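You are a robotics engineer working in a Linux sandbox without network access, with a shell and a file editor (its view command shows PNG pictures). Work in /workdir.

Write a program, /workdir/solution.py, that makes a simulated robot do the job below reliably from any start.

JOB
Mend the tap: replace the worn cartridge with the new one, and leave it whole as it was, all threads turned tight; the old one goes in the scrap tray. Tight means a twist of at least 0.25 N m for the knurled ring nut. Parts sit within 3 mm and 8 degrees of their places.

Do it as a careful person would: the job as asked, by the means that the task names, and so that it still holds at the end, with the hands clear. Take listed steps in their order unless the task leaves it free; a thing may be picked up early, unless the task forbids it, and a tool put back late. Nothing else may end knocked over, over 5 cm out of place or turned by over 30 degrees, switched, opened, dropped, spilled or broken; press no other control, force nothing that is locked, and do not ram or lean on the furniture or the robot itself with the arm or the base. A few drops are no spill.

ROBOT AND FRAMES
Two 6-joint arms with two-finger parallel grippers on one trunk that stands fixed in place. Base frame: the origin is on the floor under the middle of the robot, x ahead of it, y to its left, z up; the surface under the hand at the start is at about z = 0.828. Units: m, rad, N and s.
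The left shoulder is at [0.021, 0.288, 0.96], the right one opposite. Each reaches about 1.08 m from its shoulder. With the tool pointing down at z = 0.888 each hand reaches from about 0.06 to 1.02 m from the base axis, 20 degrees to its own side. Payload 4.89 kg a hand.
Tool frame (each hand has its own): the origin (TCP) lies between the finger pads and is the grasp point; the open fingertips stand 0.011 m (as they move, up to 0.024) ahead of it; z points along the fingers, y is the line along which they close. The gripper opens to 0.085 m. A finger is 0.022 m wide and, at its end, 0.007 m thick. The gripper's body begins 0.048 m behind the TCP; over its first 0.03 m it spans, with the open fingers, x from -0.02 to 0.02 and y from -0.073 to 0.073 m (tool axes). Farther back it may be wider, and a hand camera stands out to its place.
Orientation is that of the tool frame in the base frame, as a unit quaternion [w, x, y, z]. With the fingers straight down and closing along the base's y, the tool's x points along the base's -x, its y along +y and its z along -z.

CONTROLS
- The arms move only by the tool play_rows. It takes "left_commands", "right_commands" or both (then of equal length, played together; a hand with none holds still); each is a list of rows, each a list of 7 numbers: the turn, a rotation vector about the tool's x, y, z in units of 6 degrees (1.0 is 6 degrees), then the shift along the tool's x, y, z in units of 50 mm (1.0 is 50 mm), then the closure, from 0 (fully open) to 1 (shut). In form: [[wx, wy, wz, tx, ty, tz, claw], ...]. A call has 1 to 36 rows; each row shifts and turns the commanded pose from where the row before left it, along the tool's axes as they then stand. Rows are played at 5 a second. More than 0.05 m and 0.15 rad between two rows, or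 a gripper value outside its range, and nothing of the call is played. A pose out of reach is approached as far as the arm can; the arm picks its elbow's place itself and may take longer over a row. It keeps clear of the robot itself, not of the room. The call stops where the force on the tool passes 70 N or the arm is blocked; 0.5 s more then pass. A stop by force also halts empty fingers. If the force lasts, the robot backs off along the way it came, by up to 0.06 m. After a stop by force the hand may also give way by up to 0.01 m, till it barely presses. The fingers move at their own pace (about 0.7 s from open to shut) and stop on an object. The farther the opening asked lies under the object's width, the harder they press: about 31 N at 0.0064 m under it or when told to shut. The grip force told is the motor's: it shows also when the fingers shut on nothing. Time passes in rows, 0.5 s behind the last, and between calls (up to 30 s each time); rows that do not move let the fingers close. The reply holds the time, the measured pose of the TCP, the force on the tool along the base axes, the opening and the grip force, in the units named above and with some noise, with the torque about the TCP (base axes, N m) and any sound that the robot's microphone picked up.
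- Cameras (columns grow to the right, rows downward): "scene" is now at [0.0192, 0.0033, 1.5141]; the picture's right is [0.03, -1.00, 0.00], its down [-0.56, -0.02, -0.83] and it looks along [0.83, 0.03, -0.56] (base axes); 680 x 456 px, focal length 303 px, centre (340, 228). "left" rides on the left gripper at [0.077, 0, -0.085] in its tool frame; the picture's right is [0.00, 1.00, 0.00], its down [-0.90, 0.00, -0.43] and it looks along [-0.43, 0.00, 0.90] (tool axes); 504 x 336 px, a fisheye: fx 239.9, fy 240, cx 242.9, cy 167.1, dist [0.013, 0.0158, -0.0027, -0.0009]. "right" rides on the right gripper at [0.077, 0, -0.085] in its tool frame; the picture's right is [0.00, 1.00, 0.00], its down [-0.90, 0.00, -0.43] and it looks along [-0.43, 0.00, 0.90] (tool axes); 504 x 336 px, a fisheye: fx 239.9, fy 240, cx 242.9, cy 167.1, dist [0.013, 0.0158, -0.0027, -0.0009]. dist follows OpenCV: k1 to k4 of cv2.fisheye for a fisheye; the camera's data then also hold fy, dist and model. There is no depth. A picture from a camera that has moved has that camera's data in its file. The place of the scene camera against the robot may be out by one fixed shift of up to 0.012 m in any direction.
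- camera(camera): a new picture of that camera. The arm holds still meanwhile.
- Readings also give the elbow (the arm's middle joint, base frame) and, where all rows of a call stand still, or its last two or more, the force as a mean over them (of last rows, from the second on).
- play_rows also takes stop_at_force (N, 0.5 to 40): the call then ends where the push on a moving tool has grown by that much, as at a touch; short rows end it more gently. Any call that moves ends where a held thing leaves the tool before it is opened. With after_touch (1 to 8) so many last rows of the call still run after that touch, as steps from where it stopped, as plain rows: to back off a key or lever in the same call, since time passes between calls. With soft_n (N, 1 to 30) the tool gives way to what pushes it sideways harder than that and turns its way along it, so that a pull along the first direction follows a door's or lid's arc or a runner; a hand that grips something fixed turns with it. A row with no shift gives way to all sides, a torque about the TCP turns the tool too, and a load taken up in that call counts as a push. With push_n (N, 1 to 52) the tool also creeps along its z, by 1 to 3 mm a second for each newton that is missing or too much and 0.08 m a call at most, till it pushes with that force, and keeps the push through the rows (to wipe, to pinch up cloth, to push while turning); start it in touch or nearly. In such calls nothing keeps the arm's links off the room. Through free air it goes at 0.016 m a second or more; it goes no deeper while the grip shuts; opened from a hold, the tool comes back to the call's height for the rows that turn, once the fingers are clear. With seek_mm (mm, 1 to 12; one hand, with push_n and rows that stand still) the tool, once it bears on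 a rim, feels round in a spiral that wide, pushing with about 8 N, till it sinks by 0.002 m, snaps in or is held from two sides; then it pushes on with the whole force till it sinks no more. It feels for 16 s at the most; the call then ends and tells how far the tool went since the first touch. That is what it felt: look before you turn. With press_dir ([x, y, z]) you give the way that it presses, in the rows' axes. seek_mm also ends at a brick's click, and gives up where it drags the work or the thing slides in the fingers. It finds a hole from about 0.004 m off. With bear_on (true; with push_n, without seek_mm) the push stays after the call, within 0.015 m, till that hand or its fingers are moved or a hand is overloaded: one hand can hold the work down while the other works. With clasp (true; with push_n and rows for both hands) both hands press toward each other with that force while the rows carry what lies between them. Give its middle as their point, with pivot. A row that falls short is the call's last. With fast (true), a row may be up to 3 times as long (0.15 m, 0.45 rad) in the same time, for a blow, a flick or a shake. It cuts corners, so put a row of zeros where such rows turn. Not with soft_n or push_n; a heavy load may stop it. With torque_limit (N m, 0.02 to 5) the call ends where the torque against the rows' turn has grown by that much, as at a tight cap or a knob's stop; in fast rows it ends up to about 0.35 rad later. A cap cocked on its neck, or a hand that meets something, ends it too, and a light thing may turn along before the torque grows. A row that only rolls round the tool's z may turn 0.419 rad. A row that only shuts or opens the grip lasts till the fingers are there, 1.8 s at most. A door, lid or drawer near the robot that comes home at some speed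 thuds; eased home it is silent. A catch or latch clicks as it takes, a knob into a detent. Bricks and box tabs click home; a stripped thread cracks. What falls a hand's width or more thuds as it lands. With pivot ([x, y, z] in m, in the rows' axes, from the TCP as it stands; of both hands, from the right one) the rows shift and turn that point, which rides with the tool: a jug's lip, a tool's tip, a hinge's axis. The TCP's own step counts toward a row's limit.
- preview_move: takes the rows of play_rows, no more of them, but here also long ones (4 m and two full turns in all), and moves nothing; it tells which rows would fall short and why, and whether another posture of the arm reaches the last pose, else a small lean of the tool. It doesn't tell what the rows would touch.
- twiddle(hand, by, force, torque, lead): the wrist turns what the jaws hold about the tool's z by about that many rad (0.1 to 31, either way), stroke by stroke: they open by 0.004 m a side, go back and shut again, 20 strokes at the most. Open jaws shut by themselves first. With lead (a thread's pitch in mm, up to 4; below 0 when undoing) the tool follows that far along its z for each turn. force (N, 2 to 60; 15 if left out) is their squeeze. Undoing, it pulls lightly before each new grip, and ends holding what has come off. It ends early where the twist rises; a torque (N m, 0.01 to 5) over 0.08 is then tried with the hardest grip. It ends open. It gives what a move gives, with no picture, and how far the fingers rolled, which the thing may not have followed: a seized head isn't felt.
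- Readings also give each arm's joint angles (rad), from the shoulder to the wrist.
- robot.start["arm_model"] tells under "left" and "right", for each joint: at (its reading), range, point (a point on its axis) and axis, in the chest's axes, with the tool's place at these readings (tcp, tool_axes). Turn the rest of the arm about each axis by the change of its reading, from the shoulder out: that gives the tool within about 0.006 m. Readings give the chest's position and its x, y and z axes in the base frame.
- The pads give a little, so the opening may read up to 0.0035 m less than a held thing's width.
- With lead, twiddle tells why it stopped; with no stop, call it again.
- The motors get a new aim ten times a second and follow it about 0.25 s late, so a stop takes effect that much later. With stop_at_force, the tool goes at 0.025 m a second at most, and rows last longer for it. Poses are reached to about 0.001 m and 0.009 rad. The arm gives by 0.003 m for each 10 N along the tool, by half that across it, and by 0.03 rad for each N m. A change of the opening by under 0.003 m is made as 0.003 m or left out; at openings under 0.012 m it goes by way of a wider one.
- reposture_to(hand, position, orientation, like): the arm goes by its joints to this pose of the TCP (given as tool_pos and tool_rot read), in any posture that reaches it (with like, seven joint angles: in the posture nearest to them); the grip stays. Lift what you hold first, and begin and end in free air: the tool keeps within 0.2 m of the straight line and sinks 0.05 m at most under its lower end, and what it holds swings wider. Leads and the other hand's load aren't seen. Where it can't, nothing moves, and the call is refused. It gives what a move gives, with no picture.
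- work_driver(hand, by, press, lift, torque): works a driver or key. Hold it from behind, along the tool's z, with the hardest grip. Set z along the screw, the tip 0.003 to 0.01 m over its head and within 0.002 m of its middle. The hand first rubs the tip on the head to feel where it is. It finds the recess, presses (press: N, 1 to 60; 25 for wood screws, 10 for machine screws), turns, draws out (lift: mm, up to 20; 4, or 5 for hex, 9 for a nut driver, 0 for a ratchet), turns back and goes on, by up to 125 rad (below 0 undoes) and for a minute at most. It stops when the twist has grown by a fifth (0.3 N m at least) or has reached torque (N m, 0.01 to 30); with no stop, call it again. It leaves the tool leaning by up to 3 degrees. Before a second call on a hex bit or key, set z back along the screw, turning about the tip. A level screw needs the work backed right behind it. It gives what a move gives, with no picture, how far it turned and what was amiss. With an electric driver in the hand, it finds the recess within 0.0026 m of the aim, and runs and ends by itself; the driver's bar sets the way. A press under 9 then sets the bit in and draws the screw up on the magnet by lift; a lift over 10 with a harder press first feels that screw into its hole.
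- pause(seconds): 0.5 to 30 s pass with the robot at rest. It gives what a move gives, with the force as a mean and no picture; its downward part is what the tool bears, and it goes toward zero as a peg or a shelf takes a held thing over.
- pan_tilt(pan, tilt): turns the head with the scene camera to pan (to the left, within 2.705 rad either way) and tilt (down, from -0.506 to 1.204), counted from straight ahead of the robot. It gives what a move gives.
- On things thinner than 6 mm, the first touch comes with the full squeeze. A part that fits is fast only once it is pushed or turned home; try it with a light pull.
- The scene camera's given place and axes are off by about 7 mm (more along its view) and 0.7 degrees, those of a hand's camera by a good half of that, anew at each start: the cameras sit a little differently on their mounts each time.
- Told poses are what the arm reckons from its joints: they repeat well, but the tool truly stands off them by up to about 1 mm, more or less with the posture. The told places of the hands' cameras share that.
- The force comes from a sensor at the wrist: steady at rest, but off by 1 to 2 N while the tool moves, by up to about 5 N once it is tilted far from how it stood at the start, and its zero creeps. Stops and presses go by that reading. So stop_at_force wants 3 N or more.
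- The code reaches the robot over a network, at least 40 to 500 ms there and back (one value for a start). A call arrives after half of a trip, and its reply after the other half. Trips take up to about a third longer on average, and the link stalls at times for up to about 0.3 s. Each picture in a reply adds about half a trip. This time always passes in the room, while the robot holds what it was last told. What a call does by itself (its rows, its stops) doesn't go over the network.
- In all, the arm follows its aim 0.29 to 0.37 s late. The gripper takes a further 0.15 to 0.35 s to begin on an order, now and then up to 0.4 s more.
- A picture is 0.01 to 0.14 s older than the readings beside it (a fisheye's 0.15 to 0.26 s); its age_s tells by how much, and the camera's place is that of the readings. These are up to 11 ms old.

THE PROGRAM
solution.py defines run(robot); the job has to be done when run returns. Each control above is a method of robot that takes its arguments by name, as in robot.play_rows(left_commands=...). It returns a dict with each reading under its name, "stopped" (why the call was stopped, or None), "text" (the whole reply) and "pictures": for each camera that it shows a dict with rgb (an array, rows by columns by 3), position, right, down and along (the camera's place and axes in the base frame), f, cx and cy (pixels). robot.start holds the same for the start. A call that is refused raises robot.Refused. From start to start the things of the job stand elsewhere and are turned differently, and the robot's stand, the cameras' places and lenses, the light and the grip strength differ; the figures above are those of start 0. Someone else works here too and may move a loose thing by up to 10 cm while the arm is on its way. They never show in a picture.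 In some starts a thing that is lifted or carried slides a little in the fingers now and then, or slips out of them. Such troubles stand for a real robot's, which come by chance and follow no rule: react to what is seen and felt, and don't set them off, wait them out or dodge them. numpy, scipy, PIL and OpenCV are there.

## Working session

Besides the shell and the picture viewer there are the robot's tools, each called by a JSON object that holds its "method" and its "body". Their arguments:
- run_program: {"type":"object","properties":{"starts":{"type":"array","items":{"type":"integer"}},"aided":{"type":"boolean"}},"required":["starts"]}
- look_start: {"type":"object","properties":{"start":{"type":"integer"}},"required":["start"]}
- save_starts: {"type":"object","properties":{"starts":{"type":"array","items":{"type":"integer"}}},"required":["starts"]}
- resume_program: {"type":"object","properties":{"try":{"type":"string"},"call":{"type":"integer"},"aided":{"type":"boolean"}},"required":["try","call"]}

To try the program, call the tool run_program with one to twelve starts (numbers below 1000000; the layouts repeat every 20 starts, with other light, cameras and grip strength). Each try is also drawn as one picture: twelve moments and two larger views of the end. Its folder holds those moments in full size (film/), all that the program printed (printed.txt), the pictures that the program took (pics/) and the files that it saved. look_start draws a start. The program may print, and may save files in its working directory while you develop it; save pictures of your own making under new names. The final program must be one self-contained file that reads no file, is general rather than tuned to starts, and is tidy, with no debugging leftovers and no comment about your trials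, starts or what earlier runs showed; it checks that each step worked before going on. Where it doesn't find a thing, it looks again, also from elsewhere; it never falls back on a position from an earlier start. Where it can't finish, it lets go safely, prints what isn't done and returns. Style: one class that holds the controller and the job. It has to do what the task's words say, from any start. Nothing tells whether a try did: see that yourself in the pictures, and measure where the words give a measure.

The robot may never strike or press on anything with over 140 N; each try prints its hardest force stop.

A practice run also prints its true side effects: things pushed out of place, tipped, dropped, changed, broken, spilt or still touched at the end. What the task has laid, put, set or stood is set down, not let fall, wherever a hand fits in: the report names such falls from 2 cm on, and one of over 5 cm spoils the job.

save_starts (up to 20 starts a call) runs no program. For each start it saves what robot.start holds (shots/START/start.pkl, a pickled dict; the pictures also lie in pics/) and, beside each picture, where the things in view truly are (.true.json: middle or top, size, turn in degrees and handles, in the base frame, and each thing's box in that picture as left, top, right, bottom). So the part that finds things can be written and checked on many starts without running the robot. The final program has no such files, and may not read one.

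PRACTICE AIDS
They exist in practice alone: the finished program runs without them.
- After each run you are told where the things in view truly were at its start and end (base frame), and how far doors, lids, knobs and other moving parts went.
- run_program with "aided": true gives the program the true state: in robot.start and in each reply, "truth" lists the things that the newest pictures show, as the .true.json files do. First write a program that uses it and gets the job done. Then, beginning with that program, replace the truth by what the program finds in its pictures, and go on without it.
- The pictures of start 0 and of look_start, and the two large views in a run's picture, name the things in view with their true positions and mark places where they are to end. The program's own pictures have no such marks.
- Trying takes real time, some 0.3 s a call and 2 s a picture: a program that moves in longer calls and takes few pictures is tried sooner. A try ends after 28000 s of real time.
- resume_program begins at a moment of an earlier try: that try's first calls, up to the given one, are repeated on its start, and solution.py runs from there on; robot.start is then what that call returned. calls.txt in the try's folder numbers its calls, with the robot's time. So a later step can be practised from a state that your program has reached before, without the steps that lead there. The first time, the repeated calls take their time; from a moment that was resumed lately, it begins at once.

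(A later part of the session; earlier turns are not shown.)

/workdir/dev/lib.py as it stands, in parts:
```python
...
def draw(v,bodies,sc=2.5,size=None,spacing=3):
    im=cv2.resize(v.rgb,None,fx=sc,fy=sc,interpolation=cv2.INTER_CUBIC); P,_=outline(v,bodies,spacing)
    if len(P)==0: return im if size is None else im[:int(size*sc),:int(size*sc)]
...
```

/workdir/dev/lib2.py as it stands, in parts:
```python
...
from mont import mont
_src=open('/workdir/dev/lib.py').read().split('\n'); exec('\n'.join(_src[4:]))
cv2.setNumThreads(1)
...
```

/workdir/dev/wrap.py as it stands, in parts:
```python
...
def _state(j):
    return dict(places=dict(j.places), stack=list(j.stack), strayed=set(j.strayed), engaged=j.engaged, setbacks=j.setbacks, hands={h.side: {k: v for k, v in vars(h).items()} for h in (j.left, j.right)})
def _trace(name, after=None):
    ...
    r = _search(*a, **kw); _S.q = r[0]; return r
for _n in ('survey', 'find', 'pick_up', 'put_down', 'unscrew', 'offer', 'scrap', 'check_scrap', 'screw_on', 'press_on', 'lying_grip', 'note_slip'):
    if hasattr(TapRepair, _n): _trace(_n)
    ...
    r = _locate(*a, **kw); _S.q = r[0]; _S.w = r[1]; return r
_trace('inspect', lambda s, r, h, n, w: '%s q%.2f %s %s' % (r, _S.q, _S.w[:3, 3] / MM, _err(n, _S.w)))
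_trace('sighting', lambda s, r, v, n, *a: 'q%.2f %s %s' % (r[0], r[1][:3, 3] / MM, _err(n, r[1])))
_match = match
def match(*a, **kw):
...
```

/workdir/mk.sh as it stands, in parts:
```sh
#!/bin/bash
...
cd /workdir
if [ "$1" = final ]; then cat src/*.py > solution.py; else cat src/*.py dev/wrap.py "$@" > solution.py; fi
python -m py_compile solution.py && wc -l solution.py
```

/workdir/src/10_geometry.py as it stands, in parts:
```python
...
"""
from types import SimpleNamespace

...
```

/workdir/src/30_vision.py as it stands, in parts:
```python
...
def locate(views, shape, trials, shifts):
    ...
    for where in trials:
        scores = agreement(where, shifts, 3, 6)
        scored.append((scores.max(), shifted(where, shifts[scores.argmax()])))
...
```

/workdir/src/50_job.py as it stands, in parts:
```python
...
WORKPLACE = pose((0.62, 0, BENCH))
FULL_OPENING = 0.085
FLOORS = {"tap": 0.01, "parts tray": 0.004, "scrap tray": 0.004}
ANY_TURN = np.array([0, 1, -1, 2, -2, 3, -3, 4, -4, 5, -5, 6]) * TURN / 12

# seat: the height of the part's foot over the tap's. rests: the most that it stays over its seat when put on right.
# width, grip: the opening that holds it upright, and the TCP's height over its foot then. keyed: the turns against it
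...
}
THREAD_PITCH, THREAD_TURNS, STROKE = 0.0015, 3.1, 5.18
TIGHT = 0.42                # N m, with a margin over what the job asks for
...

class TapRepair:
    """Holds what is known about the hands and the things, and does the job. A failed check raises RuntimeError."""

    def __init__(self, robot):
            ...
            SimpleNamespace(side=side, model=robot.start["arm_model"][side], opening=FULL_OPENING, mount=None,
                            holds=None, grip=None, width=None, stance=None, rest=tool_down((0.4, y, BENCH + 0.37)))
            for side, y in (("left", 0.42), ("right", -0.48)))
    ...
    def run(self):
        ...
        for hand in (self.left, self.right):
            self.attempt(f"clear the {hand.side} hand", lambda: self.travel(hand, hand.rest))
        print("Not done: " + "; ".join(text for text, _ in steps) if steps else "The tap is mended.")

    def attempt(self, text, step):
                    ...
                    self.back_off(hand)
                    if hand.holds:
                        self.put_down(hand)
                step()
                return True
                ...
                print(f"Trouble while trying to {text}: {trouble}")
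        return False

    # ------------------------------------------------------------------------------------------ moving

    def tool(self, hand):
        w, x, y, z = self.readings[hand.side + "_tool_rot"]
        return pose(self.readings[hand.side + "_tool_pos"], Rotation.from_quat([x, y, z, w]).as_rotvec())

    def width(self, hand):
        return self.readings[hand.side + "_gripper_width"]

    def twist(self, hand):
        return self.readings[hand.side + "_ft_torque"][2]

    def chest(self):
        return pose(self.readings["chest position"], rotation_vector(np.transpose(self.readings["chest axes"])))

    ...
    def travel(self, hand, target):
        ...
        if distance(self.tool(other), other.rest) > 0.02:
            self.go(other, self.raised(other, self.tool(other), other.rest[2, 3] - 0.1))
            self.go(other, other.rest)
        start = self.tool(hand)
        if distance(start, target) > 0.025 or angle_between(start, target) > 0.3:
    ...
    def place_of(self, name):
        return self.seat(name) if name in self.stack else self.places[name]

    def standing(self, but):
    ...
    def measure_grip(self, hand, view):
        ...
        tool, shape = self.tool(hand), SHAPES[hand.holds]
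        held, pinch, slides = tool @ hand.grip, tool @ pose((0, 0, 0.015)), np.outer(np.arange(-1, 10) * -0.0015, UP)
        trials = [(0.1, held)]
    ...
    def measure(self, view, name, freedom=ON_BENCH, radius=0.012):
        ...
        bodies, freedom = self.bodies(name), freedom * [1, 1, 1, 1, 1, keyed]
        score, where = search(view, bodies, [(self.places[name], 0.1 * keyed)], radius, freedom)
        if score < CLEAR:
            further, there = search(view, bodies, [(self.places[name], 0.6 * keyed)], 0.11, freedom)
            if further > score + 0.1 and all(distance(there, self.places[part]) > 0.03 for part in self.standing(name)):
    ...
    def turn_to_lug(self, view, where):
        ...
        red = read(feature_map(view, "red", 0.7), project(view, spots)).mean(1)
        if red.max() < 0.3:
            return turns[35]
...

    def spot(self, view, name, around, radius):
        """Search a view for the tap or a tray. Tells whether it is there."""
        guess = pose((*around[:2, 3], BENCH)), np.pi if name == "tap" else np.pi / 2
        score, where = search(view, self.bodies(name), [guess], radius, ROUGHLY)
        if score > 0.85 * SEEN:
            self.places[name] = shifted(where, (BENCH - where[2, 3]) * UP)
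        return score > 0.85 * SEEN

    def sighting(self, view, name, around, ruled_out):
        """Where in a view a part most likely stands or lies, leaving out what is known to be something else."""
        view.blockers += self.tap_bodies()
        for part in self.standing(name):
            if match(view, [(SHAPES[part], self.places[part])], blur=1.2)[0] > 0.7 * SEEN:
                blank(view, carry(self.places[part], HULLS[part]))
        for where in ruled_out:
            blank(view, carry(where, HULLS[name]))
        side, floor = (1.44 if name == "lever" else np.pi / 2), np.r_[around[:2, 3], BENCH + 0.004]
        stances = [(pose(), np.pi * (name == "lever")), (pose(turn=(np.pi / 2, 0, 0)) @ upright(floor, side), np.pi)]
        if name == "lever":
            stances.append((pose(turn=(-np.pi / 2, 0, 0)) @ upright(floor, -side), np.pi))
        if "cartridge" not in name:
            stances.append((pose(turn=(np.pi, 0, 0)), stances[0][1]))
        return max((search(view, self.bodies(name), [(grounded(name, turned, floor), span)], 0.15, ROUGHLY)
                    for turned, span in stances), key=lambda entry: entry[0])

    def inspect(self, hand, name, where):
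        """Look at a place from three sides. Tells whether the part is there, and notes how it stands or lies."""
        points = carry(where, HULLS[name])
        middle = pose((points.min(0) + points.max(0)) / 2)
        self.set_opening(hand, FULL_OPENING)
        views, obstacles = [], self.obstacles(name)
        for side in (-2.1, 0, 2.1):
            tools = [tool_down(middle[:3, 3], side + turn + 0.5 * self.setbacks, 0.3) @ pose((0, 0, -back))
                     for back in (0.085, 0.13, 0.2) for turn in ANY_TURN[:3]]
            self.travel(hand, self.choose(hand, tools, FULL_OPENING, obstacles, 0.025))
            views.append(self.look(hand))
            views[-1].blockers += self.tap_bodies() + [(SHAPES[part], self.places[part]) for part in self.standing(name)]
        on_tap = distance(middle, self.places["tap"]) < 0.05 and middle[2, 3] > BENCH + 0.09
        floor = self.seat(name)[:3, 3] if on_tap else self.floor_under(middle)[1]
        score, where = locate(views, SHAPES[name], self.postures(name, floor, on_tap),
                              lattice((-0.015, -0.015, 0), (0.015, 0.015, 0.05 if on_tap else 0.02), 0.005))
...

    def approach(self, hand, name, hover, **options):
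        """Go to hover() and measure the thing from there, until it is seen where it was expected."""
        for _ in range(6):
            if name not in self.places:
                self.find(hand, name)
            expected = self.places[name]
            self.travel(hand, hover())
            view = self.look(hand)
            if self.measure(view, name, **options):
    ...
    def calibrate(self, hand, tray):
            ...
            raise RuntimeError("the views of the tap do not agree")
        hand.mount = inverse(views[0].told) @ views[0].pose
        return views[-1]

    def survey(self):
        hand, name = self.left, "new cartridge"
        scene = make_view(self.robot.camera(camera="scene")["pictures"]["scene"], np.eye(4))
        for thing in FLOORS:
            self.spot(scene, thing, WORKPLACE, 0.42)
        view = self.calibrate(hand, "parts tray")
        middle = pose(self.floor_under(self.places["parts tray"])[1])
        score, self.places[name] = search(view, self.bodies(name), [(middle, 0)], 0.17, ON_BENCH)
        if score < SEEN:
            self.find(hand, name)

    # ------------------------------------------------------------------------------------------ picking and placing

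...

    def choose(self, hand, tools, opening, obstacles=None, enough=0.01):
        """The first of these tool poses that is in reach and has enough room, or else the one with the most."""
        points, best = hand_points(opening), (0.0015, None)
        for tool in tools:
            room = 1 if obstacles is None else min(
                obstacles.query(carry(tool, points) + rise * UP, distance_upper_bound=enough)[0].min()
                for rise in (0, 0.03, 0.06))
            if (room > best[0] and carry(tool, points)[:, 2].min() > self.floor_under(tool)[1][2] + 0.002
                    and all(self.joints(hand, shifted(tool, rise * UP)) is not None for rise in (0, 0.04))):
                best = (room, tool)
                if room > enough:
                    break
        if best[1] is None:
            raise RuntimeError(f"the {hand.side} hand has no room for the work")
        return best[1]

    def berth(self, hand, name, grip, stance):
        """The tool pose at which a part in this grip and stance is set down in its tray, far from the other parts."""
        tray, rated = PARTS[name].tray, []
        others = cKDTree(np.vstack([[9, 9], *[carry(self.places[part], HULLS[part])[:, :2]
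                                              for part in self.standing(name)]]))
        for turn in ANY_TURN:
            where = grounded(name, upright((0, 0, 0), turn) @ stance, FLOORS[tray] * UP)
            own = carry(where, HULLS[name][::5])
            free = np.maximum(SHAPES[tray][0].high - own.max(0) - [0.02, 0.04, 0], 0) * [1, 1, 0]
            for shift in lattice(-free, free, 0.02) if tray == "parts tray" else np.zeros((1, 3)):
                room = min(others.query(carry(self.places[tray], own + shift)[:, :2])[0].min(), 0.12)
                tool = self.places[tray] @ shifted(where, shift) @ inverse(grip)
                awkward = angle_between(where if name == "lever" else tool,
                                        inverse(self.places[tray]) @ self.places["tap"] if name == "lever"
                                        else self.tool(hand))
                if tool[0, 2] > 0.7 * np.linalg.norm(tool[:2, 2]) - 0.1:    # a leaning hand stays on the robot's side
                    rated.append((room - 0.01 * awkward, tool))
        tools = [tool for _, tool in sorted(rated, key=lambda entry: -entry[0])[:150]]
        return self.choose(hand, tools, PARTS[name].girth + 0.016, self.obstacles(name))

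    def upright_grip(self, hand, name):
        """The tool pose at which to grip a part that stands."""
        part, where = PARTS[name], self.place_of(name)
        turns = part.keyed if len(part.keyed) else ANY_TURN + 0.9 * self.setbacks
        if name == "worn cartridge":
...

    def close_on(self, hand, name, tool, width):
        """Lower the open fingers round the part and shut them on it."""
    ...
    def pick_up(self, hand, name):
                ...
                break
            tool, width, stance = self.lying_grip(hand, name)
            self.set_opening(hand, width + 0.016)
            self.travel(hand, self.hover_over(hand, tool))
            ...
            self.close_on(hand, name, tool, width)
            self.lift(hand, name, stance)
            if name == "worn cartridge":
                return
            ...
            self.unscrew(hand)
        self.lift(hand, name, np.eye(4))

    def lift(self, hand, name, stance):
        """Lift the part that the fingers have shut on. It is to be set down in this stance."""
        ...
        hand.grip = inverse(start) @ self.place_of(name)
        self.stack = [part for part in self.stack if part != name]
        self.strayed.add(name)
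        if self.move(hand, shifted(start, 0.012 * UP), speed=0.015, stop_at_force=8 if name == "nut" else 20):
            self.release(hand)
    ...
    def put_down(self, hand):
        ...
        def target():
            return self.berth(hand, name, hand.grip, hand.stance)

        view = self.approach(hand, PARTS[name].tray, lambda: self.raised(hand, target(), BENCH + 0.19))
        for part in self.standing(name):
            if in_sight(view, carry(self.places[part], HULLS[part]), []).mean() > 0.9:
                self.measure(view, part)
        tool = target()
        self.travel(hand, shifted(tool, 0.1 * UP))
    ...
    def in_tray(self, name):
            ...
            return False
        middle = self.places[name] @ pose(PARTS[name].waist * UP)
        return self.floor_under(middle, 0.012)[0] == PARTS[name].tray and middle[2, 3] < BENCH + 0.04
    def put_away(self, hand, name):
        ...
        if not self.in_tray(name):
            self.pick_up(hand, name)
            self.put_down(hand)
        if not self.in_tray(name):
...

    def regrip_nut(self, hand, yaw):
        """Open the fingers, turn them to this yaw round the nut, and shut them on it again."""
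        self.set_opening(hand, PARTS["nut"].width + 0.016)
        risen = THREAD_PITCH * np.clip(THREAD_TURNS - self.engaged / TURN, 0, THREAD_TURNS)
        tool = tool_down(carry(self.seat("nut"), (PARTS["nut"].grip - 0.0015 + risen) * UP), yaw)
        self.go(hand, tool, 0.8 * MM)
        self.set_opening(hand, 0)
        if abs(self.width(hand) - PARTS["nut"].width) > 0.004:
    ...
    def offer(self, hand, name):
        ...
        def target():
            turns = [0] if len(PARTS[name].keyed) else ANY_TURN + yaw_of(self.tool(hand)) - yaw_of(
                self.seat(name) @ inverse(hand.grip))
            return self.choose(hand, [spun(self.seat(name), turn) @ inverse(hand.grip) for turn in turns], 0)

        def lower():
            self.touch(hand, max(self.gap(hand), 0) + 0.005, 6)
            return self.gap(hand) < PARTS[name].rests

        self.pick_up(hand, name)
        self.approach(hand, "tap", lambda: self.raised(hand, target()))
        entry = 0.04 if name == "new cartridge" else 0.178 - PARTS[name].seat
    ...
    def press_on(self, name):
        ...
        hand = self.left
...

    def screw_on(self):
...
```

```bash
cd /workdir; python - <<'E'
def sub(path, old, new):
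    s=open(path).read(); assert s.count(old)==1, (path, s.count(old), old[:60]); open(path,'w').write(s.replace(old,new))
def between(path, a, b, new):
    s=open(path).read(); i=s.index(a); j=s.index(b,i); open(path,'w').write(s[:i]+new+s[j:])
G,S,V,J='src/10_geometry.py','src/20_shapes.py','src/30_vision.py','src/50_job.py'
between(J,'# seat: the height','THREAD_PITCH, THREAD','''# Ways to pinch a part that lies: a point, the opening there, and the closing direction unless it is round there.
LEVER_PINCHES = [((0, 0, 0.013), 0.0415, (0.48, 0.88, 0)), ((0, 0, 0.013), 0.0415, (-0.48, 0.88, 0)),
                 ((-0.036, 0, 0.0255), 0.006, (0, 0, 1)), ((-0.06, 0, 0.028), 0.006, (0, 0, 1))]
CARTRIDGE_PINCHES = [((0, 0, 0.02), 0.035, None), ((0, 0, 0.052), 0.0236, None), ((0, 0, 0.067), 0.009, None)]

# seat: the height of the part's foot over the tap's. rests: the most that it stays over its seat when put on right.
# width, grip: the opening that holds it upright, and the TCP's height over its foot then. keyed: the turns against it
# at which it can be gripped, where its yaw matters. settles: the tilt at which it is let go when it has been lying.
PARTS = {
    "lever": SimpleNamespace(seat=0.153, rests=0.007, width=0.0415, grip=0.025, keyed=(0, np.pi),
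                             pinches=LEVER_PINCHES, settles=0.52, tray="parts tray"),
    "dome": SimpleNamespace(seat=0.120, rests=0.008, width=0.056, grip=0.024, keyed=(),
                            pinches=[((0, 0, 0.012), 0.056, None)], settles=0.52, tray="parts tray"),
    "nut": SimpleNamespace(seat=0.125, rests=0.0075, width=0.049, grip=0.0235, keyed=(),
                           pinches=[((0, 0, 0.0085), 0.049, None)], settles=0.6, tray="parts tray"),
    "new cartridge": SimpleNamespace(seat=0.100, rests=0.0025, width=0.012, grip=0.0775, keyed=ANY_TURN[[0, 5, 6, 11]],
                                     pinches=CARTRIDGE_PINCHES, settles=0.1, tray="parts tray"),
    "worn cartridge": SimpleNamespace(seat=0.100, rests=0.0025, width=0.023, grip=0.0655, keyed=(),
                                      pinches=CARTRIDGE_PINCHES, settles=np.pi / 2, tray="scrap tray"),
}
''')
sub(J,'''FULL_OPENING = 0.085
''','''FULL_OPENING = 0.085
SPARE = 0.016               # how much wider than a part the fingers open round it
''')
sub(J,'''                            holds=None, grip=None, width=None, stance=None, rest''','''                            views=[], holds=None, grip=None, width=None, stance=None,
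                            rest''')
sub(J,'''            self.attempt(f"clear the {hand.side} hand", lambda: self.travel(hand, hand.rest))
''','''            self.withdraw(hand)
''')
sub(J,'''        return False

    # ------------------------------------------------------------------------------------------ moving
''','''        return False

    def withdraw(self, hand):
        """Take the hand clear of the work. What it still holds is first lowered onto what is under it."""
        try:
            if hand.holds:
                self.touch(hand, self.tool(hand)[2, 3] - BENCH, 6)
                self.release(hand)
            self.back_off(hand)
            self.go(hand, self.raised(hand, self.tool(hand), hand.rest[2, 3] - 0.1))
            self.go(hand, hand.rest)
        except (RuntimeError, self.robot.Refused) as trouble:
            print(f"Trouble while trying to clear the {hand.side} hand: {trouble}")

    # ------------------------------------------------------------------------------------------ moving
''')
sub(J,'''            self.go(other, self.raised(other, self.tool(other), other.rest[2, 3] - 0.1))
            self.go(other, other.rest)
''','''            self.withdraw(other)
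''')
sub(J,'''        return self.seat(name) if name in self.stack else self.places[name]
''','''        risen = THREAD_PITCH * np.clip(THREAD_TURNS - self.engaged / TURN, 0, THREAD_TURNS) * (name == "nut")
        return shifted(self.seat(name), risen * UP) if name in self.stack else self.places[name]
''')
sub(J,'''        if hand.holds:
            self.measure_grip(hand, view)
''','''        view.tool = self.tool(hand)
        if hand.holds:
            self.measure_grip(hand, view)
''')
sub(J,'np.arange(-1, 10) * -0.0015','np.arange(-2, 10) * -0.0015')
sub(J,'search(view, bodies, [(self.places[name], 0.1 * keyed)], radius, freedom)','search(view, bodies, self.places[name], 0.1 * keyed, radius, freedom)')
sub(J,'search(view, bodies, [(self.places[name], 0.6 * keyed)], 0.11, freedom)','search(view, bodies, self.places[name], 0.6 * keyed, 0.11, freedom)')
sub(J,'if red.max() < 0.3:','if red.max() < 0.2:')
between(J,'    def spot(','    def approach(','''    def spot(self, view, name, around, radius):
        """Search a view for the tap, a tray or the new cartridge. Tells whether it is there."""
        height = BENCH + FLOORS["parts tray"] * (name in PARTS)
        span = np.pi if name == "tap" else np.pi / 2 * (name in FLOORS)
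        score, where = search(view, self.bodies(name), pose((*around[:2, 3], height)), span, radius, ROUGHLY)
        if score > 0.85 * SEEN:
            self.places[name] = shifted(where, (height - where[2, 3]) * UP)
        return score > 0.85 * SEEN

    def scan(self, hand, name):
        """Look for a thing that stands, from above where it was last known and then from further and further off."""
        around = self.places.get(name, WORKPLACE)
        for shift in sorted(grid(0.6, 0.2), key=np.linalg.norm):
            middle = shifted(around, shift)
            if abs(middle[0, 3] - WORKPLACE[0, 3]) < 0.25 and abs(middle[1, 3]) < 0.6:
                self.travel(hand, self.over(hand, middle, OVERVIEW + 0.04, 0.5 * self.setbacks))
                if self.spot(self.look(hand), name, middle, 0.15):
                    return
        raise RuntimeError(f"the {name} is not to be seen")

    def leads(self, hand, name):
        """Points to look for a strayed part at: under its last place, where the bench has changed, and on the tap."""
        last, top = pose(middle_of(name, self.places[name])), middle_of(name, self.seat(name))
        yield top if distance(last, pose(top)) < 0.025 else self.floor_under(last)[1] + 0.015 * UP
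        known = [carry(self.seat(part), HULLS[part]) for part in PARTS]
        spots = self.places["tap"][:3, 3] + lattice((-0.3, -0.5, 0.02), (0.3, 0.5, 0.02), 0.008)
        for earlier in hand.views:
            self.set_opening(hand, FULL_OPENING)
            self.travel(hand, earlier.tool)
            view = self.look(hand)
            there = [carry(self.places[part], HULLS[part]) for part in self.standing(name)]
            amounts = read(changes(view, earlier, known + there), project(view, spots)[None])[0] * in_sight(view, spots)
            for _ in range(3):
                point = spots[amounts.argmax()]
                if amounts.max() > 0.15:
                    yield point
                amounts[np.linalg.norm(spots - point, axis=1) < 0.05] = 0
        yield top

    def find(self, hand, name):
        """Find a part that has fallen or been moved, and note how it stands or lies."""
        tried = []
        for point in self.leads(hand, name):
            if all(np.linalg.norm(point - other) > 0.02 for other in tried):
                tried.append(point)
                score, where = self.inspect(hand, name, point)
                if score > SEEN:
                    floor = self.floor_under(where)[1]
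                    level = tilt_of(where) < 0.1 and abs(where[2, 3] - floor[2]) < 0.003
                    self.places[name] = upright(floor, yaw_of(where)) if level else where
                    return self.strayed.discard(name)
        raise RuntimeError(f"the {name} is not to be seen")

    def inspect(self, hand, name, point):
        """Look at a point from three sides. Returns the best match of the part near it, and its pose."""
        self.set_opening(hand, FULL_OPENING)
        views, obstacles = [], self.obstacles(name)
        for side in (-2.1, 0, 2.1):
            tools = [tool_down(point, side + turn + 0.5 * self.setbacks, 0.3) @ pose((0, 0, -back))
                     for back in (0.1, 0.14, 0.2) for turn in ANY_TURN[:3]]
            tool = self.choose(hand, tools, FULL_OPENING, obstacles, 0.025)
            if tool is not None:
                self.travel(hand, tool)
                views.append(self.look(hand))
                views[-1].blockers += self.tap_bodies()
                views[-1].blockers += [(SHAPES[part], self.places[part]) for part in self.standing(name)]
        if len(views) < 2:
            return 0, None
        on_tap = point[2] > BENCH + 0.09
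        floor = self.seat(name)[:3, 3] if on_tap else self.floor_under(pose(point))[1]
        reach = np.array((0.018, 0.018, 0.054) if on_tap else (0.042, 0.042, 0.018))
        return locate(views, SHAPES[name], postures(name, floor, on_tap), lattice(reach * [-1, -1, 0], reach, 0.006))

''')
sub(J,'''            if name not in self.places:
                self.find(hand, name)
''','''            if name not in self.places:
                self.scan(hand, name)
''')
sub(J,'''            else:
                self.find(hand, name)
        if name in PARTS:''','''            else:
                self.scan(hand, name)
        if name in PARTS:''')
sub(J,'''        hand.mount = inverse(views[0].told) @ views[0].pose
        return views[-1]
''','''        hand.mount, hand.views = inverse(views[0].told) @ views[0].pose, [views[-1], *views[:-1]]
''')
between(J,'        hand, name = self.left, "new cartridge"','    # ------------------------------------------------------------------------------------------ picking','''        scene = make_view(self.robot.camera(camera="scene")["pictures"]["scene"], np.eye(4))
        for name in FLOORS:
            self.spot(scene, name, WORKPLACE, 0.42)
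        self.calibrate(self.left, "parts tray")
        if not self.spot(self.left.views[0], "new cartridge", self.places["parts tray"], 0.17):
            self.scan(self.left, "new cartridge")

''')
between(J,'    def choose(','    def close_on(','''    def choose(self, hand, tools, opening, obstacles=None, enough=0.01):
        """The first of these tool poses that is in reach and has enough room, else the one with the most, or None."""
        points, most, best = hand_points(opening), 0.0015, None
        for tool in tools:
            room = 1 if obstacles is None else min(
                obstacles.query(carry(tool, points) + rise * UP, distance_upper_bound=enough)[0].min()
                for rise in (0, 0.03, 0.06))
            if (room > most and carry(tool, points)[:, 2].min() > self.floor_under(tool)[1][2] + 0.002
                    and all(self.joints(hand, shifted(tool, rise * UP)) is not None for rise in (0, 0.04))):
                most, best = room, tool
                if room > enough:
                    break
        return best

    def berth(self, hand, name, grip, width, stance):
        """The tool pose, if any, at which a part held like this is set down in its tray, far from the other parts."""
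        tray, rated = PARTS[name].tray, []
        others = cKDTree(np.vstack([[9, 9], *[carry(self.places[part], HULLS[part])[:, :2]
                                              for part in self.standing(name)]]))
        for turn in ANY_TURN:
            where = grounded(name, upright((0, 0, 0), turn) @ stance, FLOORS[tray] * UP)
            own = carry(where, HULLS[name][::5])
            lowest = carry(where @ inverse(grip), hand_points(width))[:, 2].min()
            where = shifted(where, np.clip(FLOORS[tray] + 0.003 - lowest, 0, 0.008) * UP)
            free = np.maximum(SHAPES[tray][0].high - own.max(0) - [0.02, 0.04, 0], 0) * [1, 1, 0]
            for shift in lattice(-free, free, 0.02) if tray == "parts tray" else np.zeros((1, 3)):
                room = min(others.query(carry(self.places[tray], own + shift)[:, :2])[0].min(), 0.12)
                tool = self.places[tray] @ shifted(where, shift) @ inverse(grip)
                awkward = (angle_between(self.places[tray] @ where, self.places["tap"]) if name == "lever"
                           else angle_between(tool, self.tool(hand)))
                if tool[0, 2] > 0.7 * np.linalg.norm(tool[:2, 2]) - 0.1:    # a leaning hand stays on the robot's side
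                    rated.append((room - 0.01 * awkward, tool))
        tools = [tool for _, tool in sorted(rated, key=lambda entry: -entry[0])[:150]]
        return self.choose(hand, tools, width + SPARE, self.obstacles(name))

    def upright_grip(self, hand, name):
        """The tool pose at which to grip a part that stands."""
        part, where = PARTS[name], self.place_of(name)
        turns = part.keyed if len(part.keyed) else ANY_TURN + 0.9 * self.setbacks
        if name == "worn cartridge":
            outward = np.arctan2(*(where[:2, 3] - hand.model["point"][0][:2])[::-1])
            tools = [tool_down(carry(where, 0.046 * UP), outward + turn, 0.25) @ pose((0, 0, -0.0195)) for turn in turns]
        else:
            heading = 0 if len(part.keyed) else -yaw_of(where)
            tools = [where @ tool_down((part.grip + rise) * UP, heading + turn) for rise in (0, 0.005) for turn in turns]
        if len(part.keyed):
            tools = [tool for tool in tools if self.joints(hand, self.seat(name) @ inverse(where) @ tool) is not None]
        tool = self.choose(hand, tools, part.width + SPARE, None if name in self.stack else self.obstacles(name), 0.004)
        return require(tool, f"the {name} cannot be gripped where it stands")

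    def lying_grip(self, hand, name):
        """How to grip a part that lies: the tool's pose, the part's pose in it, the opening, and its next stance.

        One that is upside down is laid on its side, and one on its side is tipped up far enough to come to stand.
        Where there is no room for that, it is only moved to a freer place.
        """
        part, where = PARTS[name], self.places[name]
        tilt, level, plans = tilt_of(where), unit(np.cross(where[:3, 2], UP)), []
        rounds = [upright((0, 0, 0), turn + 0.9 * self.setbacks)[:3, 0] for turn in ANY_TURN] if tilt > 2.5 else [level]
        for rank, (point, width, across) in enumerate(part.pinches):
            closings = rounds if across is None else [where[:3, :3] @ across]
            for closing, side, lean, aside in product(closings, (1, -1), np.arange(-3, 4) * 0.26, (0, -0.006, 0.006)):
                tool = (tool_across(carry(where, np.array(point)), side * closing) @ pose(turn=(0, lean, 0))
                        @ pose((0, 0, 0.008 - finger_reach(width))))
                tipping = (tilt - np.pi / 2) * side * closing if tilt > 2.5 else (tilt - part.settles) * level
                for cost, stance in ((0, pose(turn=tipping) @ where), (3, where)):
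                    leans = [np.arccos(-at[2, 2]) for at in (tool, stance @ inverse(where) @ tool)]
                    if max(leans) < 1.15 and abs(closing[2]) < 0.6:
                        plans.append((cost + 0.5 * rank + 100 * abs(aside) + leans[0] + max(leans[1] - 0.9, 0),
                                      tool @ pose((0, aside, 0)), inverse(tool) @ where, width, stance))
        obstacles = self.obstacles(name)
        for _, tool, grip, width, stance in sorted(plans, key=lambda plan: plan[0]):
            if (self.choose(hand, [tool], width + SPARE, obstacles) is not None
                    and self.berth(hand, name, grip, width, stance) is not None):
                return tool, grip, width, stance
        raise RuntimeError(f"the {name} cannot be gripped where it lies")

''')
sub(J,'''            tool, width, stance = self.lying_grip(hand, name)
''','''            tool, grip, width, stance = self.lying_grip(hand, name)
''')
sub(J,'self.lift(hand, name, stance)\n            if','self.lift(hand, name, grip, stance)\n            if')
sub(J,'self.lift(hand, name, np.eye(4))','self.lift(hand, name, inverse(self.tool(hand)) @ self.place_of(name), np.eye(4))')
between(J,'    def lift(','        self.stack = [part for part in self.stack if part != name]\n        self.strayed.add(name)\n        if self.move','''    def lift(self, hand, name, grip, stance):
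        """Lift the part that the fingers have shut on, at this pose in them. It is to be set down in this stance."""
        start, fitted = self.tool(hand), name in self.stack
        hand.holds, hand.width, hand.grip, hand.stance = name, self.width(hand), grip, stance
''')
sub(J,'''            return self.berth(hand, name, hand.grip, hand.stance)
''','''            return require(self.berth(hand, name, hand.grip, hand.width, hand.stance), f"there is no room for the {name}")
''')
sub(J,'''            if in_sight(view, carry(self.places[part], HULLS[part]), []).mean() > 0.9:
                self.measure(view, part)
''','''            if (PARTS[part].tray == PARTS[name].tray and in_sight(view, carry(self.places[part], HULLS[part])).all()
                    and match(view, [(SHAPES[part], self.places[part])], grid(0.003, 0.001)).max() < 0.7 * SEEN):
                self.measure(view, part)
''')
between(J,'        middle = self.places[name] @ pose(PARTS[name].waist','    def regrip_nut','''        middle = pose(middle_of(name, self.places[name]))
        return self.floor_under(middle, 0.012)[0] == PARTS[name].tray and middle[2, 3] < BENCH + 0.045

    def put_away(self, hand, name):
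        """Set a part down in its tray, from the tap or from wherever it has got to."""
        if self.setbacks < 6 or not self.in_tray(name):
            self.pick_up(hand, name)
            self.put_down(hand)
        if not self.in_tray(name):
            raise RuntimeError(f"the {name} is not in its tray")

''')
between(J,'        risen = THREAD_PITCH * np.clip(THREAD_TURNS - self.engaged / TURN, 0, THREAD_TURNS)\n','        self.go(hand, tool, 0.8 * MM)\n        self.set_opening(hand, 0)','''        tool = tool_down(carry(self.place_of("nut"), (PARTS["nut"].grip - 0.0015) * UP), yaw)
''')
sub(J,'''            self.find(hand, name)
        self.put_away(hand, name)
''','''            self.find(hand, name)
        if not self.in_tray(name):
            self.put_away(hand, name)
''')
between(J,'            turns = [0] if len(PARTS[name].keyed) else ANY_TURN + yaw_of','        self.pick_up(hand, name)\n        self.approach(hand, "tap"','''            turns = [0] if len(PARTS[name].keyed) else ANY_TURN
            return require(self.choose(hand, [spun(self.seat(name), turn) @ inverse(hand.grip) for turn in turns], 0),
                           f"the {name} cannot be brought to its seat in this grip")

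        def lower():
            if not self.touch(hand, max(self.gap(hand), 0) + 0.009, 6):
                raise RuntimeError(f"the {name} meets nothing at its seat")
            return self.gap(hand) < PARTS[name].rests

''')
between(J,'        """Put the dome or the lever on, and press','    def screw_on','''        """Put the dome or the lever on, and press on its top with the fingertips until it snaps home."""
        hand, opening = self.left, 0.026
        self.sounds.clear()
        self.offer(hand, name)
        self.release(hand)
        above = carry(self.seat(name), (HULLS[name][:, 2].max() + finger_reach(opening) + 0.014) * UP)
        self.go(hand, tool_down(above, yaw_of(self.tool(hand))), 1.2 * MM)
        self.set_opening(hand, opening)
        for force in (26, 40):
            self.touch(hand, 0.03, force)
            if any("snap" in sound for sound in self.sounds):
                return self.confirm(hand, name)
        raise RuntimeError(f"the {name} did not snap home")

''')
s=open(J).read().replace('+ 0.016','+ SPARE')
s=s.replace('''

class TapRepair:''','''

def require(plan, complaint):
    if plan is None:
        raise RuntimeError(complaint)
    return plan


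class TapRepair:''')
open(J,'w').write(s)
sub(G,'from types import','from itertools import product\nfrom types import')
open(S,'a').write('''

def middle_of(name, where):
    points = carry(where, HULLS[name])
    return (points.min(0) + points.max(0)) / 2


def postures(name, floor, on_axis):
    """Poses that cover the ways in which a part can be turned at a point of a floor or of the tap's axis."""
    rolls = np.arange(-7 if name == "lever" else 0, 9) * np.pi / 8
    turns = [upright((0, 0, 0), yaw) @ pose(turn=(roll, 0, 0)) for yaw in np.arange(24) * TURN / 24 for roll in rolls]
    return [shifted(turned, floor) if on_axis and tilt_of(turned) < 0.5 else grounded(name, turned, floor)
            for turned in turns]

''')
sub(V,'scores = agreement(where, shifts, 3, 6)','scores = agreement(where, shifts, 4, 6)')
W='dev/wrap.py'
between(W,"_trace('inspect'","_match = match","_trace('inspect', lambda s, r, h, n, w: 'at %s q%.2f %s' % (w / MM, r[0], _err(n, r[1]) if r[1] is not None else ''))\n")
sub(W,"'survey', 'find',","'survey', 'find', 'scan',")
sub(W,"{k: v for k, v in vars(h).items()}","{k: v for k, v in vars(h).items() if k != 'views'}")
sub('dev/lib.py','P,_=outline(v,bodies,spacing)','P=outline(v,bodies,spacing)[0]')
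E
./mk.sh; sed -n '/^def grounded/,/^# -----/p' solution.py | head -30
```

```text
1418 solution.py
def grounded(name, turned, place):
    """The pose in which a thing that is turned like this rests on a floor, with its middle over the place."""
    points = carry(turned, HULLS[name])
    return shifted(turned, place - np.r_[(points.min(0) + points.max(0))[:2] / 2, points[:, 2].min()])


def middle_of(name, where):
    points = carry(where, HULLS[name])
    return (points.min(0) + points.max(0)) / 2


def postures(name, floor, on_axis):
    """Poses that cover the ways in which a part can be turned at a point of a floor or of the tap's axis."""
    rolls = np.arange(-7 if name == "lever" else 0, 9) * np.pi / 8
    turns = [upright((0, 0, 0), yaw) @ pose(turn=(roll, 0, 0)) for yaw in np.arange(24) * TURN / 24 for roll in rolls]
    return [shifted(turned, floor) if on_axis and tilt_of(turned) < 0.5 else grounded(name, turned, floor)
            for turned in turns]


# ---------------------------------------------------------------------------------------------- vision
```

```bash
cd /workdir/dev; export OMP_NUM_THREADS=1 OPENBLAS_NUM_THREADS=1; cat > v3.py <<'E'
from lib2 import *
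def T(f,*a):
    t=time.time(); r=f(*a); print(f.__name__,'%.1fs'%(time.time()-t),end=' '); return r
for run,ns,name in (('017_start9',(189,194,199),'worn cartridge'),('017_start9',(170,175,180),'worn cartridge'),('017_start10',(130,135,140),'nut'),('016_start7',(239,244,249),'nut'),('016_start7',(220,225,230),'nut')):
    vs=[]
    for n in ns:
        j,h,v=load(run,n); v.blockers+=j.tap_bodies()+[(SHAPES[p],j.places[p]) for p in j.standing(name)]; vs.append(v)
    t=v.truth[TN[name]]; pt=np.array(t['centre'])+[.02,-.025,0]; reach=np.array((.042,.042,.018))
    q,w=T(locate,vs,SHAPES[name],postures(name,j.floor_under(pose(pt))[1],False),lattice(reach*[-1,-1,0],reach,.006))
    print(run,name,'q%.2f'%q,(middle_of(name,w)-t['centre'])/MM,np.degrees(tilt_of(w)),t['tilt'])
    j.places[name]=w; j.setbacks=0
    if tilt_of(w)>.7:
        tool,grip,width,st=T(j.lying_grip,h,name); print(tool[:3,3],tool[:3,2],width,np.degrees(tilt_of(st)))
    else: print(T(j.upright_grip,h,name)[:3,3])
E
python v3.py
```

```text
locate 8.4s 017_start9 worn cartridge q0.40 [-3.19  1.23  2.8 ] 92.42009551279725 90
lying_grip 0.1s [ 0.53 -0.2   0.87] [-0. -0. -1.] 0.0236 90.00000000000243
locate 7.8s 017_start9 worn cartridge q0.40 [-3.98  1.63  2.92] 92.45689155552348 90
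lying_grip 0.1s [ 0.53 -0.2   0.87] [-0.  0. -1.] 0.0236 90.00000000000247
locate 6.9s 017_start10 nut q0.64 [-0.5  -0.07  0.13] 20.454138266027623 20
upright_grip 0.0s [0.49 0.31 0.86]
locate 6.8s 016_start7 nut q0.79 [-0.74 -0.26  0.04] 0.39573610300262935 0
upright_grip 0.0s [0.54 0.19 0.86]
locate 6.5s 016_start7 nut q0.83 [-0.89 -0.56  0.23] 0.6335421922779494 0
upright_grip 0.0s [0.54 0.19 0.86]/workdir/src/50_job.py:534: RuntimeWarning: invalid value encountered in arccos
  leans = [np.arccos(-at[2, 2]) for at in (tool, stance @ inverse(where) @ tool)]
```

```bash
cd /workdir; sed -i 's/leans = \[np.arccos(-at\[2, 2\]) for at in/leans = [np.pi - tilt_of(at) for at in/' src/50_job.py; cat > dev/inject.py <<'E'

# ==== dev: drop injector
_INJ = SimpleNamespace(rng=None, plan={}, carries={}, held=None, calls=0)
def _plan(job, parts, tilts):
    _INJ.rng = rng = np.random.default_rng(int(abs(job.robot.start['left_tool_pos'][0]) * 1e4 + abs(job.robot.start['right_tool_pos'][1]) * 1e8) + SEED)
    for name in parts:
        _INJ.plan[name] = dict(carry=int(rng.integers(1, 3)) if 'cart' not in name else 1, call=int(rng.integers(1, 5)), tilt=float(rng.choice(tilts)) * rng.choice([-1, 1]), axis=int(rng.random() < .75))
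    LOG('PLAN', _INJ.plan)
_lift = TapRepair.lift
def _lift2(self, hand, name, *a):
    _INJ.carries[name] = _INJ.carries.get(name, 0) + 1; _INJ.calls = 0
    return _lift(self, hand, name, *a)
TapRepair.lift = _lift2
_play = TapRepair.play
def _play2(self, hand, rows, **options):
    p = _INJ.plan.get(hand.holds)
    if p and p['carry'] == _INJ.carries.get(hand.holds) and np.any(rows) and not options:
        _INJ.calls += 1
        if _INJ.calls >= p['call']:
            del _INJ.plan[hand.holds]; name = hand.holds
            k = int(_INJ.rng.integers(1, len(rows) + 1)); _play(self, hand, rows[:k])
            high = self.tool(hand)[2, 3] > BENCH + 0.2 or (self.tool(hand)[2, 3] > BENCH + 0.1 and distance(self.tool(hand), self.places['tap']) > .15)
            n = int(abs(p['tilt']) / 0.14) if high else 0; row = np.zeros(6); row[p['axis']] = 0.14 * np.sign(p['tilt'])
            if n and distance(self.tool(hand), self.places['tap']) < .15: _play(self, hand, [np.r_[0, 0, 0, 0, 0, -.02]])
            if n: _play(self, hand, [row] * n)
            hand.holds = None; hand.opening = hand.width + 0.02; _play(self, hand, np.zeros((1, 6)))
            if n: _play(self, hand, [-row] * n)
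            LOG('INJECT', name, 'tilt', n * 8, 'at', self.tool(hand)[:3, 3] / MM)
            hand.holds = name; hand.opening = 0
            return _play(self, hand, np.zeros((1, 6)))
    return _play(self, hand, rows, **options)
TapRepair.play = _play2
E
./mk.sh
```

```text
1418 solution.py
```

{"method": "run_program", "body": {"starts": [4,6,12,19,9], "aided": true}}

```text
start 4: the program ran to its end; ended at 663 s after 322 calls; force stops 0; side effects: none; picture: runs/018_start4/film.png
truly, at the start (base frame, m): spare mixer tap middle [0.559, 0.069, 0.895], turned -59.0 degrees; new cartridge middle [0.585, 0.251, 0.868], turned 61.0 degrees; cover dome middle [0.585, 0.085, 0.964], turned -59.0 degrees; tap lever middle [0.557, 0.068, 0.999], turned -59.0 degrees; scrap tray top [0.511, -0.137, 0.832], turned -99.0 degrees; scrap tray middle [0.511, -0.137, 0.843], turned -99.0 degrees; tap parts tray middle [0.564, 0.34, 0.834], turned -90.0 degrees; measuring jug middle [0.79, 0.37, 0.9], turned 110.0 degrees; rechargeable battery middle [0.73, -0.15, 0.853], turned -80.0 degrees; rechargeable battery middle [0.75, -0.115, 0.853], turned -80.0 degrees; battery tester test button middle [0.746, -0.234, 0.851], slid to -0.0 (shut 0.0, open 0.003); battery tester middle [0.78, -0.23, 0.848], turned -84.0 degrees; silver ring middle [0.73, 0.01, 0.832], turned -90.0 degrees; mixer tap leaflet middle [0.561, 0.709, 0.961], turned -96.0 degrees; wax disc middle [0.75, 0.56, 0.836], turned -80.0 degrees; reading glasses middle [0.76, 0.15, 0.849], turned -78.0 degrees
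truly, at the end (base frame, m): spare mixer tap middle [0.559, 0.069, 0.895], turned -59.0 degrees; cover dome middle [0.585, 0.085, 0.964], turned -60.0 degrees; tap lever middle [0.557, 0.069, 0.999], turned -60.0 degrees; worn cartridge middle [0.511, -0.14, 0.868], turned -70.0 degrees; scrap tray top [0.511, -0.137, 0.832], turned -99.0 degrees; tap parts tray middle [0.564, 0.34, 0.834], turned -90.0 degrees; mixer tap leaflet middle [0.561, 0.709, 0.961], turned -96.0 degrees; paper tissue middle [0.56, -0.65, 0.828], its own corners [[0.487, -0.606, 0.828], [0.516, -0.723, 0.828], [0.633, -0.694, 0.828], [0.604, -0.577, 0.828]], 100% lying open
truly, parts that move: battery tester test button slides from 0 (shut) to 3 (open) mm: -0 at the start, -0 to -0 on the way, -0 at the end; top centre bench drawer slides from 0 (shut) to 380 (open) mm: 0 at the start, 0 to 0 on the way, 0 at the end; wax warmer heat dial turns from 0 (shut) to 180 (open) degrees: 0 at the start, 0 to 0 on the way, 0 at the end; middle centre bench drawer slides from 0 (shut) to 380 (open) mm: 0 at the start, 0 to 0 on the way, 0 at the end; top right bench drawer slides from 0 (shut) to 380 (open) mm: 0 at the start, 0 to 0 on the way, 0 at the end
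t 662.6 calls 322 cpu 37 troubles 0 The tap is mended.

start 6: the program ran to its end; ended at 738 s after 326 calls; force stops 0; side effects: none; picture: runs/018_start6/film.png
truly, at the start (base frame, m): spare mixer tap middle [0.6, 0.034, 0.895], turned -71.0 degrees; new cartridge middle [0.527, 0.221, 0.868], turned 68.0 degrees; cover dome middle [0.629, 0.044, 0.964], turned -71.0 degrees; tap lever middle [0.599, 0.033, 0.999], turned -71.0 degrees; scrap tray top [0.668, -0.175, 0.832], turned -82.0 degrees; tap parts tray middle [0.598, 0.327, 0.834], turned -87.0 degrees; scrap tray middle [0.668, -0.175, 0.843], turned -82.0 degrees
truly, at the end (base frame, m): spare mixer tap middle [0.6, 0.034, 0.895], turned -71.0 degrees; cover dome middle [0.629, 0.044, 0.964], turned -72.0 degrees; tap lever middle [0.599, 0.033, 0.999], turned -71.0 degrees; worn cartridge middle [0.669, -0.174, 0.868], turned -83.0 degrees; scrap tray top [0.668, -0.175, 0.832], turned -82.0 degrees; tap parts tray middle [0.598, 0.327, 0.834], turned -87.0 degrees
truly, parts that move: battery tester test button slides from 0 (shut) to 3 (open) mm: -0 at the start, -0 to -0 on the way, -0 at the end; scent diffuser mist button slides from 0 (shut) to 3 (open) mm: -0 at the start, -0 to -0 on the way, -0 at the end; top centre bench drawer slides from 0 (shut) to 380 (open) mm: 0 at the start, 0 to 0 on the way, 0 at the end; wax warmer heat dial turns from 0 (shut) to 180 (open) degrees: 0 at the start, 0 to 0 on the way, 0 at the end; ultrasonic cleaner start button slides from 0 (shut) to 3 (open) mm: -0 at the start, -0 to -0 on the way, -0 at the end; middle centre bench drawer slides from 0 (shut) to 380 (open) mm: 0 at the start, 0 to 0 on the way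, 0 at the end; ultraviolet box lid turns from 0 (shut) to 100 (open) degrees: -0 at the start, -0 to -0 on the way, -0 at the end; top right bench drawer slides from 0 (shut) to 380 (open) mm: 0 at the start, 0 to 0 on the way, 0 at the end
t 737.7 calls 326 cpu 37 troubles 0 The tap is mended.

start 12: the program ran to its end; ended at 720 s after 384 calls; force stops 0; side effects: none; picture: runs/018_start12/film.png
truly, at the start (base frame, m): spare mixer tap middle [0.613, 0.008, 0.895], turned -71.0 degrees; new cartridge middle [0.595, 0.217, 0.868], turned 36.0 degrees; cover dome middle [0.642, 0.018, 0.964], turned -71.0 degrees; tap lever middle [0.611, 0.008, 0.999], turned -71.0 degrees; scrap tray top [0.597, -0.205, 0.832], turned -122.0 degrees; scrap tray middle [0.597, -0.205, 0.843], turned -122.0 degrees; rechargeable battery middle [0.78, -0.2, 0.853], turned -80.0 degrees; rechargeable battery middle [0.8, -0.165, 0.853], turned -80.0 degrees; battery tester test button middle [0.796, -0.284, 0.851], slid to -0.0 (shut 0.0, open 0.003)
truly, at the end (base frame, m): spare mixer tap middle [0.613, 0.008, 0.895], turned -71.0 degrees; cover dome middle [0.642, 0.018, 0.964], turned -71.0 degrees; tap lever middle [0.611, 0.008, 0.999], turned -71.0 degrees; worn cartridge middle [0.598, -0.203, 0.868], turned -62.0 degrees; scrap tray top [0.597, -0.205, 0.832], turned -122.0 degrees; mixer tap leaflet middle [0.615, 0.669, 0.961], turned -86.0 degrees; tap parts tray middle [0.614, 0.29, 0.834], turned -90.0 degrees
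truly, parts that move: battery tester test button slides from 0 (shut) to 3 (open) mm: -0 at the start, -0 to -0 on the way, -0 at the end; top centre bench drawer slides from 0 (shut) to 380 (open) mm: 0 at the start, 0 to 0 on the way, 0 at the end; wax warmer heat dial turns from 0 (shut) to 180 (open) degrees: 0 at the start, 0 to 0 on the way, 0 at the end; middle centre bench drawer slides from 0 (shut) to 380 (open) mm: 0 at the start, 0 to 0 on the way, 0 at the end; ultraviolet box lid turns from 0 (shut) to 100 (open) degrees: -0 at the start, -0 to -0 on the way, -0 at the end; top right bench drawer slides from 0 (shut) to 380 (open) mm: 0 at the start, 0 to 0 on the way, 0 at the end
t 719.7 calls 384 cpu 45 troubles 2 The tap is mended.

start 19: the program ran to its end; ended at 661 s after 337 calls; force stops 0; side effects: none; picture: runs/018_start19/film.png
truly, at the start (base frame, m): spare mixer tap middle [0.653, 0.095, 0.895], turned -80.0 degrees; new cartridge middle [0.756, 0.247, 0.868], turned -6.0 degrees; cover dome middle [0.683, 0.101, 0.964], turned -80.0 degrees; tap lever middle [0.651, 0.095, 0.999], turned -80.0 degrees; scrap tray top [0.652, -0.159, 0.832], turned -63.0 degrees
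truly, at the end (base frame, m): spare mixer tap middle [0.653, 0.095, 0.895], turned -80.0 degrees; cover dome middle [0.683, 0.101, 0.964], turned -79.0 degrees; tap lever middle [0.652, 0.095, 0.999], turned -79.0 degrees; worn cartridge middle [0.654, -0.159, 0.868], turned -94.0 degrees; scrap tray top [0.652, -0.159, 0.832], turned -63.0 degrees
truly, parts that move: wax warmer heat dial turns from 0 (shut) to 180 (open) degrees: 0 at the start, 0 to 0 on the way, 0 at the end; top centre bench drawer slides from 0 (shut) to 380 (open) mm: 0 at the start, 0 to 0 on the way, 0 at the end; middle centre bench drawer slides from 0 (shut) to 380 (open) mm: 0 at the start, 0 to 0 on the way, 0 at the end; battery tester test button slides from 0 (shut) to 3 (open) mm: -0 at the start, -0 to -0 on the way, -0 at the end; ultraviolet box lid turns from 0 (shut) to 100 (open) degrees: -0 at the start, -0 to -0 on the way, -0 at the end; top right bench drawer slides from 0 (shut) to 380 (open) mm: 0 at the start, 0 to 0 on the way, 0 at the end; ultrasonic cleaner lid turns from 0 (shut) to 100 (open) degrees: -0 at the start, -0 to -0 on the way, -0 at the end; ultrasonic cleaner start button slides from 0 (shut) to 3 (open) mm: -0 at the start, -0 to -0 on the way, -0 at the end
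t 661.3 calls 337 cpu 35 troubles 0 The tap is mended.

start 9: the program ran to its end; ended at 633 s after 323 calls; force stops 0; side effects: none; picture: runs/018_start9/film.png
truly, at the start (base frame, m): spare mixer tap middle [0.527, 0.045, 0.895], turned -120.0 degrees; new cartridge middle [0.555, 0.212, 0.868], turned 61.0 degrees; cover dome middle [0.554, 0.03, 0.964], turned -120.0 degrees; tap lever middle [0.525, 0.046, 0.999], turned -120.0 degrees; scrap tray top [0.553, -0.192, 0.832], turned -100.0 degrees; scrap tray middle [0.553, -0.192, 0.843], turned -100.0 degrees; battery tester test button middle [0.696, -0.234, 0.851], slid to -0.0 (shut 0.0, open 0.003); rechargeable battery middle [0.68, -0.15, 0.853], turned -80.0 degrees; rechargeable battery middle [0.7, -0.115, 0.853], turned -80.0 degrees; battery tester middle [0.73, -0.23, 0.848], turned -84.0 degrees; ultraviolet box lid middle [0.734, -0.43, 0.885], turned to -0.0 degrees (shut 0.0, open 100.0)
truly, at the end (base frame, m): spare mixer tap middle [0.527, 0.045, 0.895], turned -120.0 degrees; cover dome middle [0.554, 0.03, 0.964], turned -112.0 degrees; tap lever middle [0.526, 0.046, 0.999], turned -120.0 degrees; worn cartridge middle [0.553, -0.193, 0.868], turned -133.0 degrees; scrap tray top [0.553, -0.192, 0.832], turned -100.0 degrees; tap parts tray middle [0.507, 0.316, 0.834], turned -84.0 degrees; mixer tap leaflet middle [0.505, 0.701, 0.961], turned -88.0 degrees; paper tissue middle [0.51, -0.65, 0.828], its own corners [[0.437, -0.606, 0.828], [0.466, -0.723, 0.828], [0.583, -0.694, 0.828], [0.554, -0.577, 0.828]], 100% lying open; ultraviolet box start button middle [0.663, -0.51, 0.861], slid to -0.0 (shut 0.0, open 0.003)
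truly, parts that move: battery tester test button slides from 0 (shut) to 3 (open) mm: -0 at the start, -0 to -0 on the way, -0 at the end; ultraviolet box lid turns from 0 (shut) to 100 (open) degrees: -0 at the start, -0 to -0 on the way, -0 at the end; ultraviolet box start button slides from 0 (shut) to 3 (open) mm: -0 at the start, -0 to -0 on the way, -0 at the end; top centre bench drawer slides from 0 (shut) to 380 (open) mm: 0 at the start, 0 to 0 on the way, 0 at the end; scent diffuser mist button slides from 0 (shut) to 3 (open) mm: -0 at the start, -0 to -0 on the way, -0 at the end; wax warmer heat dial turns from 0 (shut) to 180 (open) degrees: 0 at the start, 0 to 0 on the way, 0 at the end; middle centre bench drawer slides from 0 (shut) to 380 (open) mm: 0 at the start, 0 to 0 on the way, 0 at the end; top right bench drawer slides from 0 (shut) to 380 (open) mm: 0 at the start, 0 to 0 on the way, 0 at the end
t 632.9 calls 323 cpu 36 troubles 0 The tap is mended.
```

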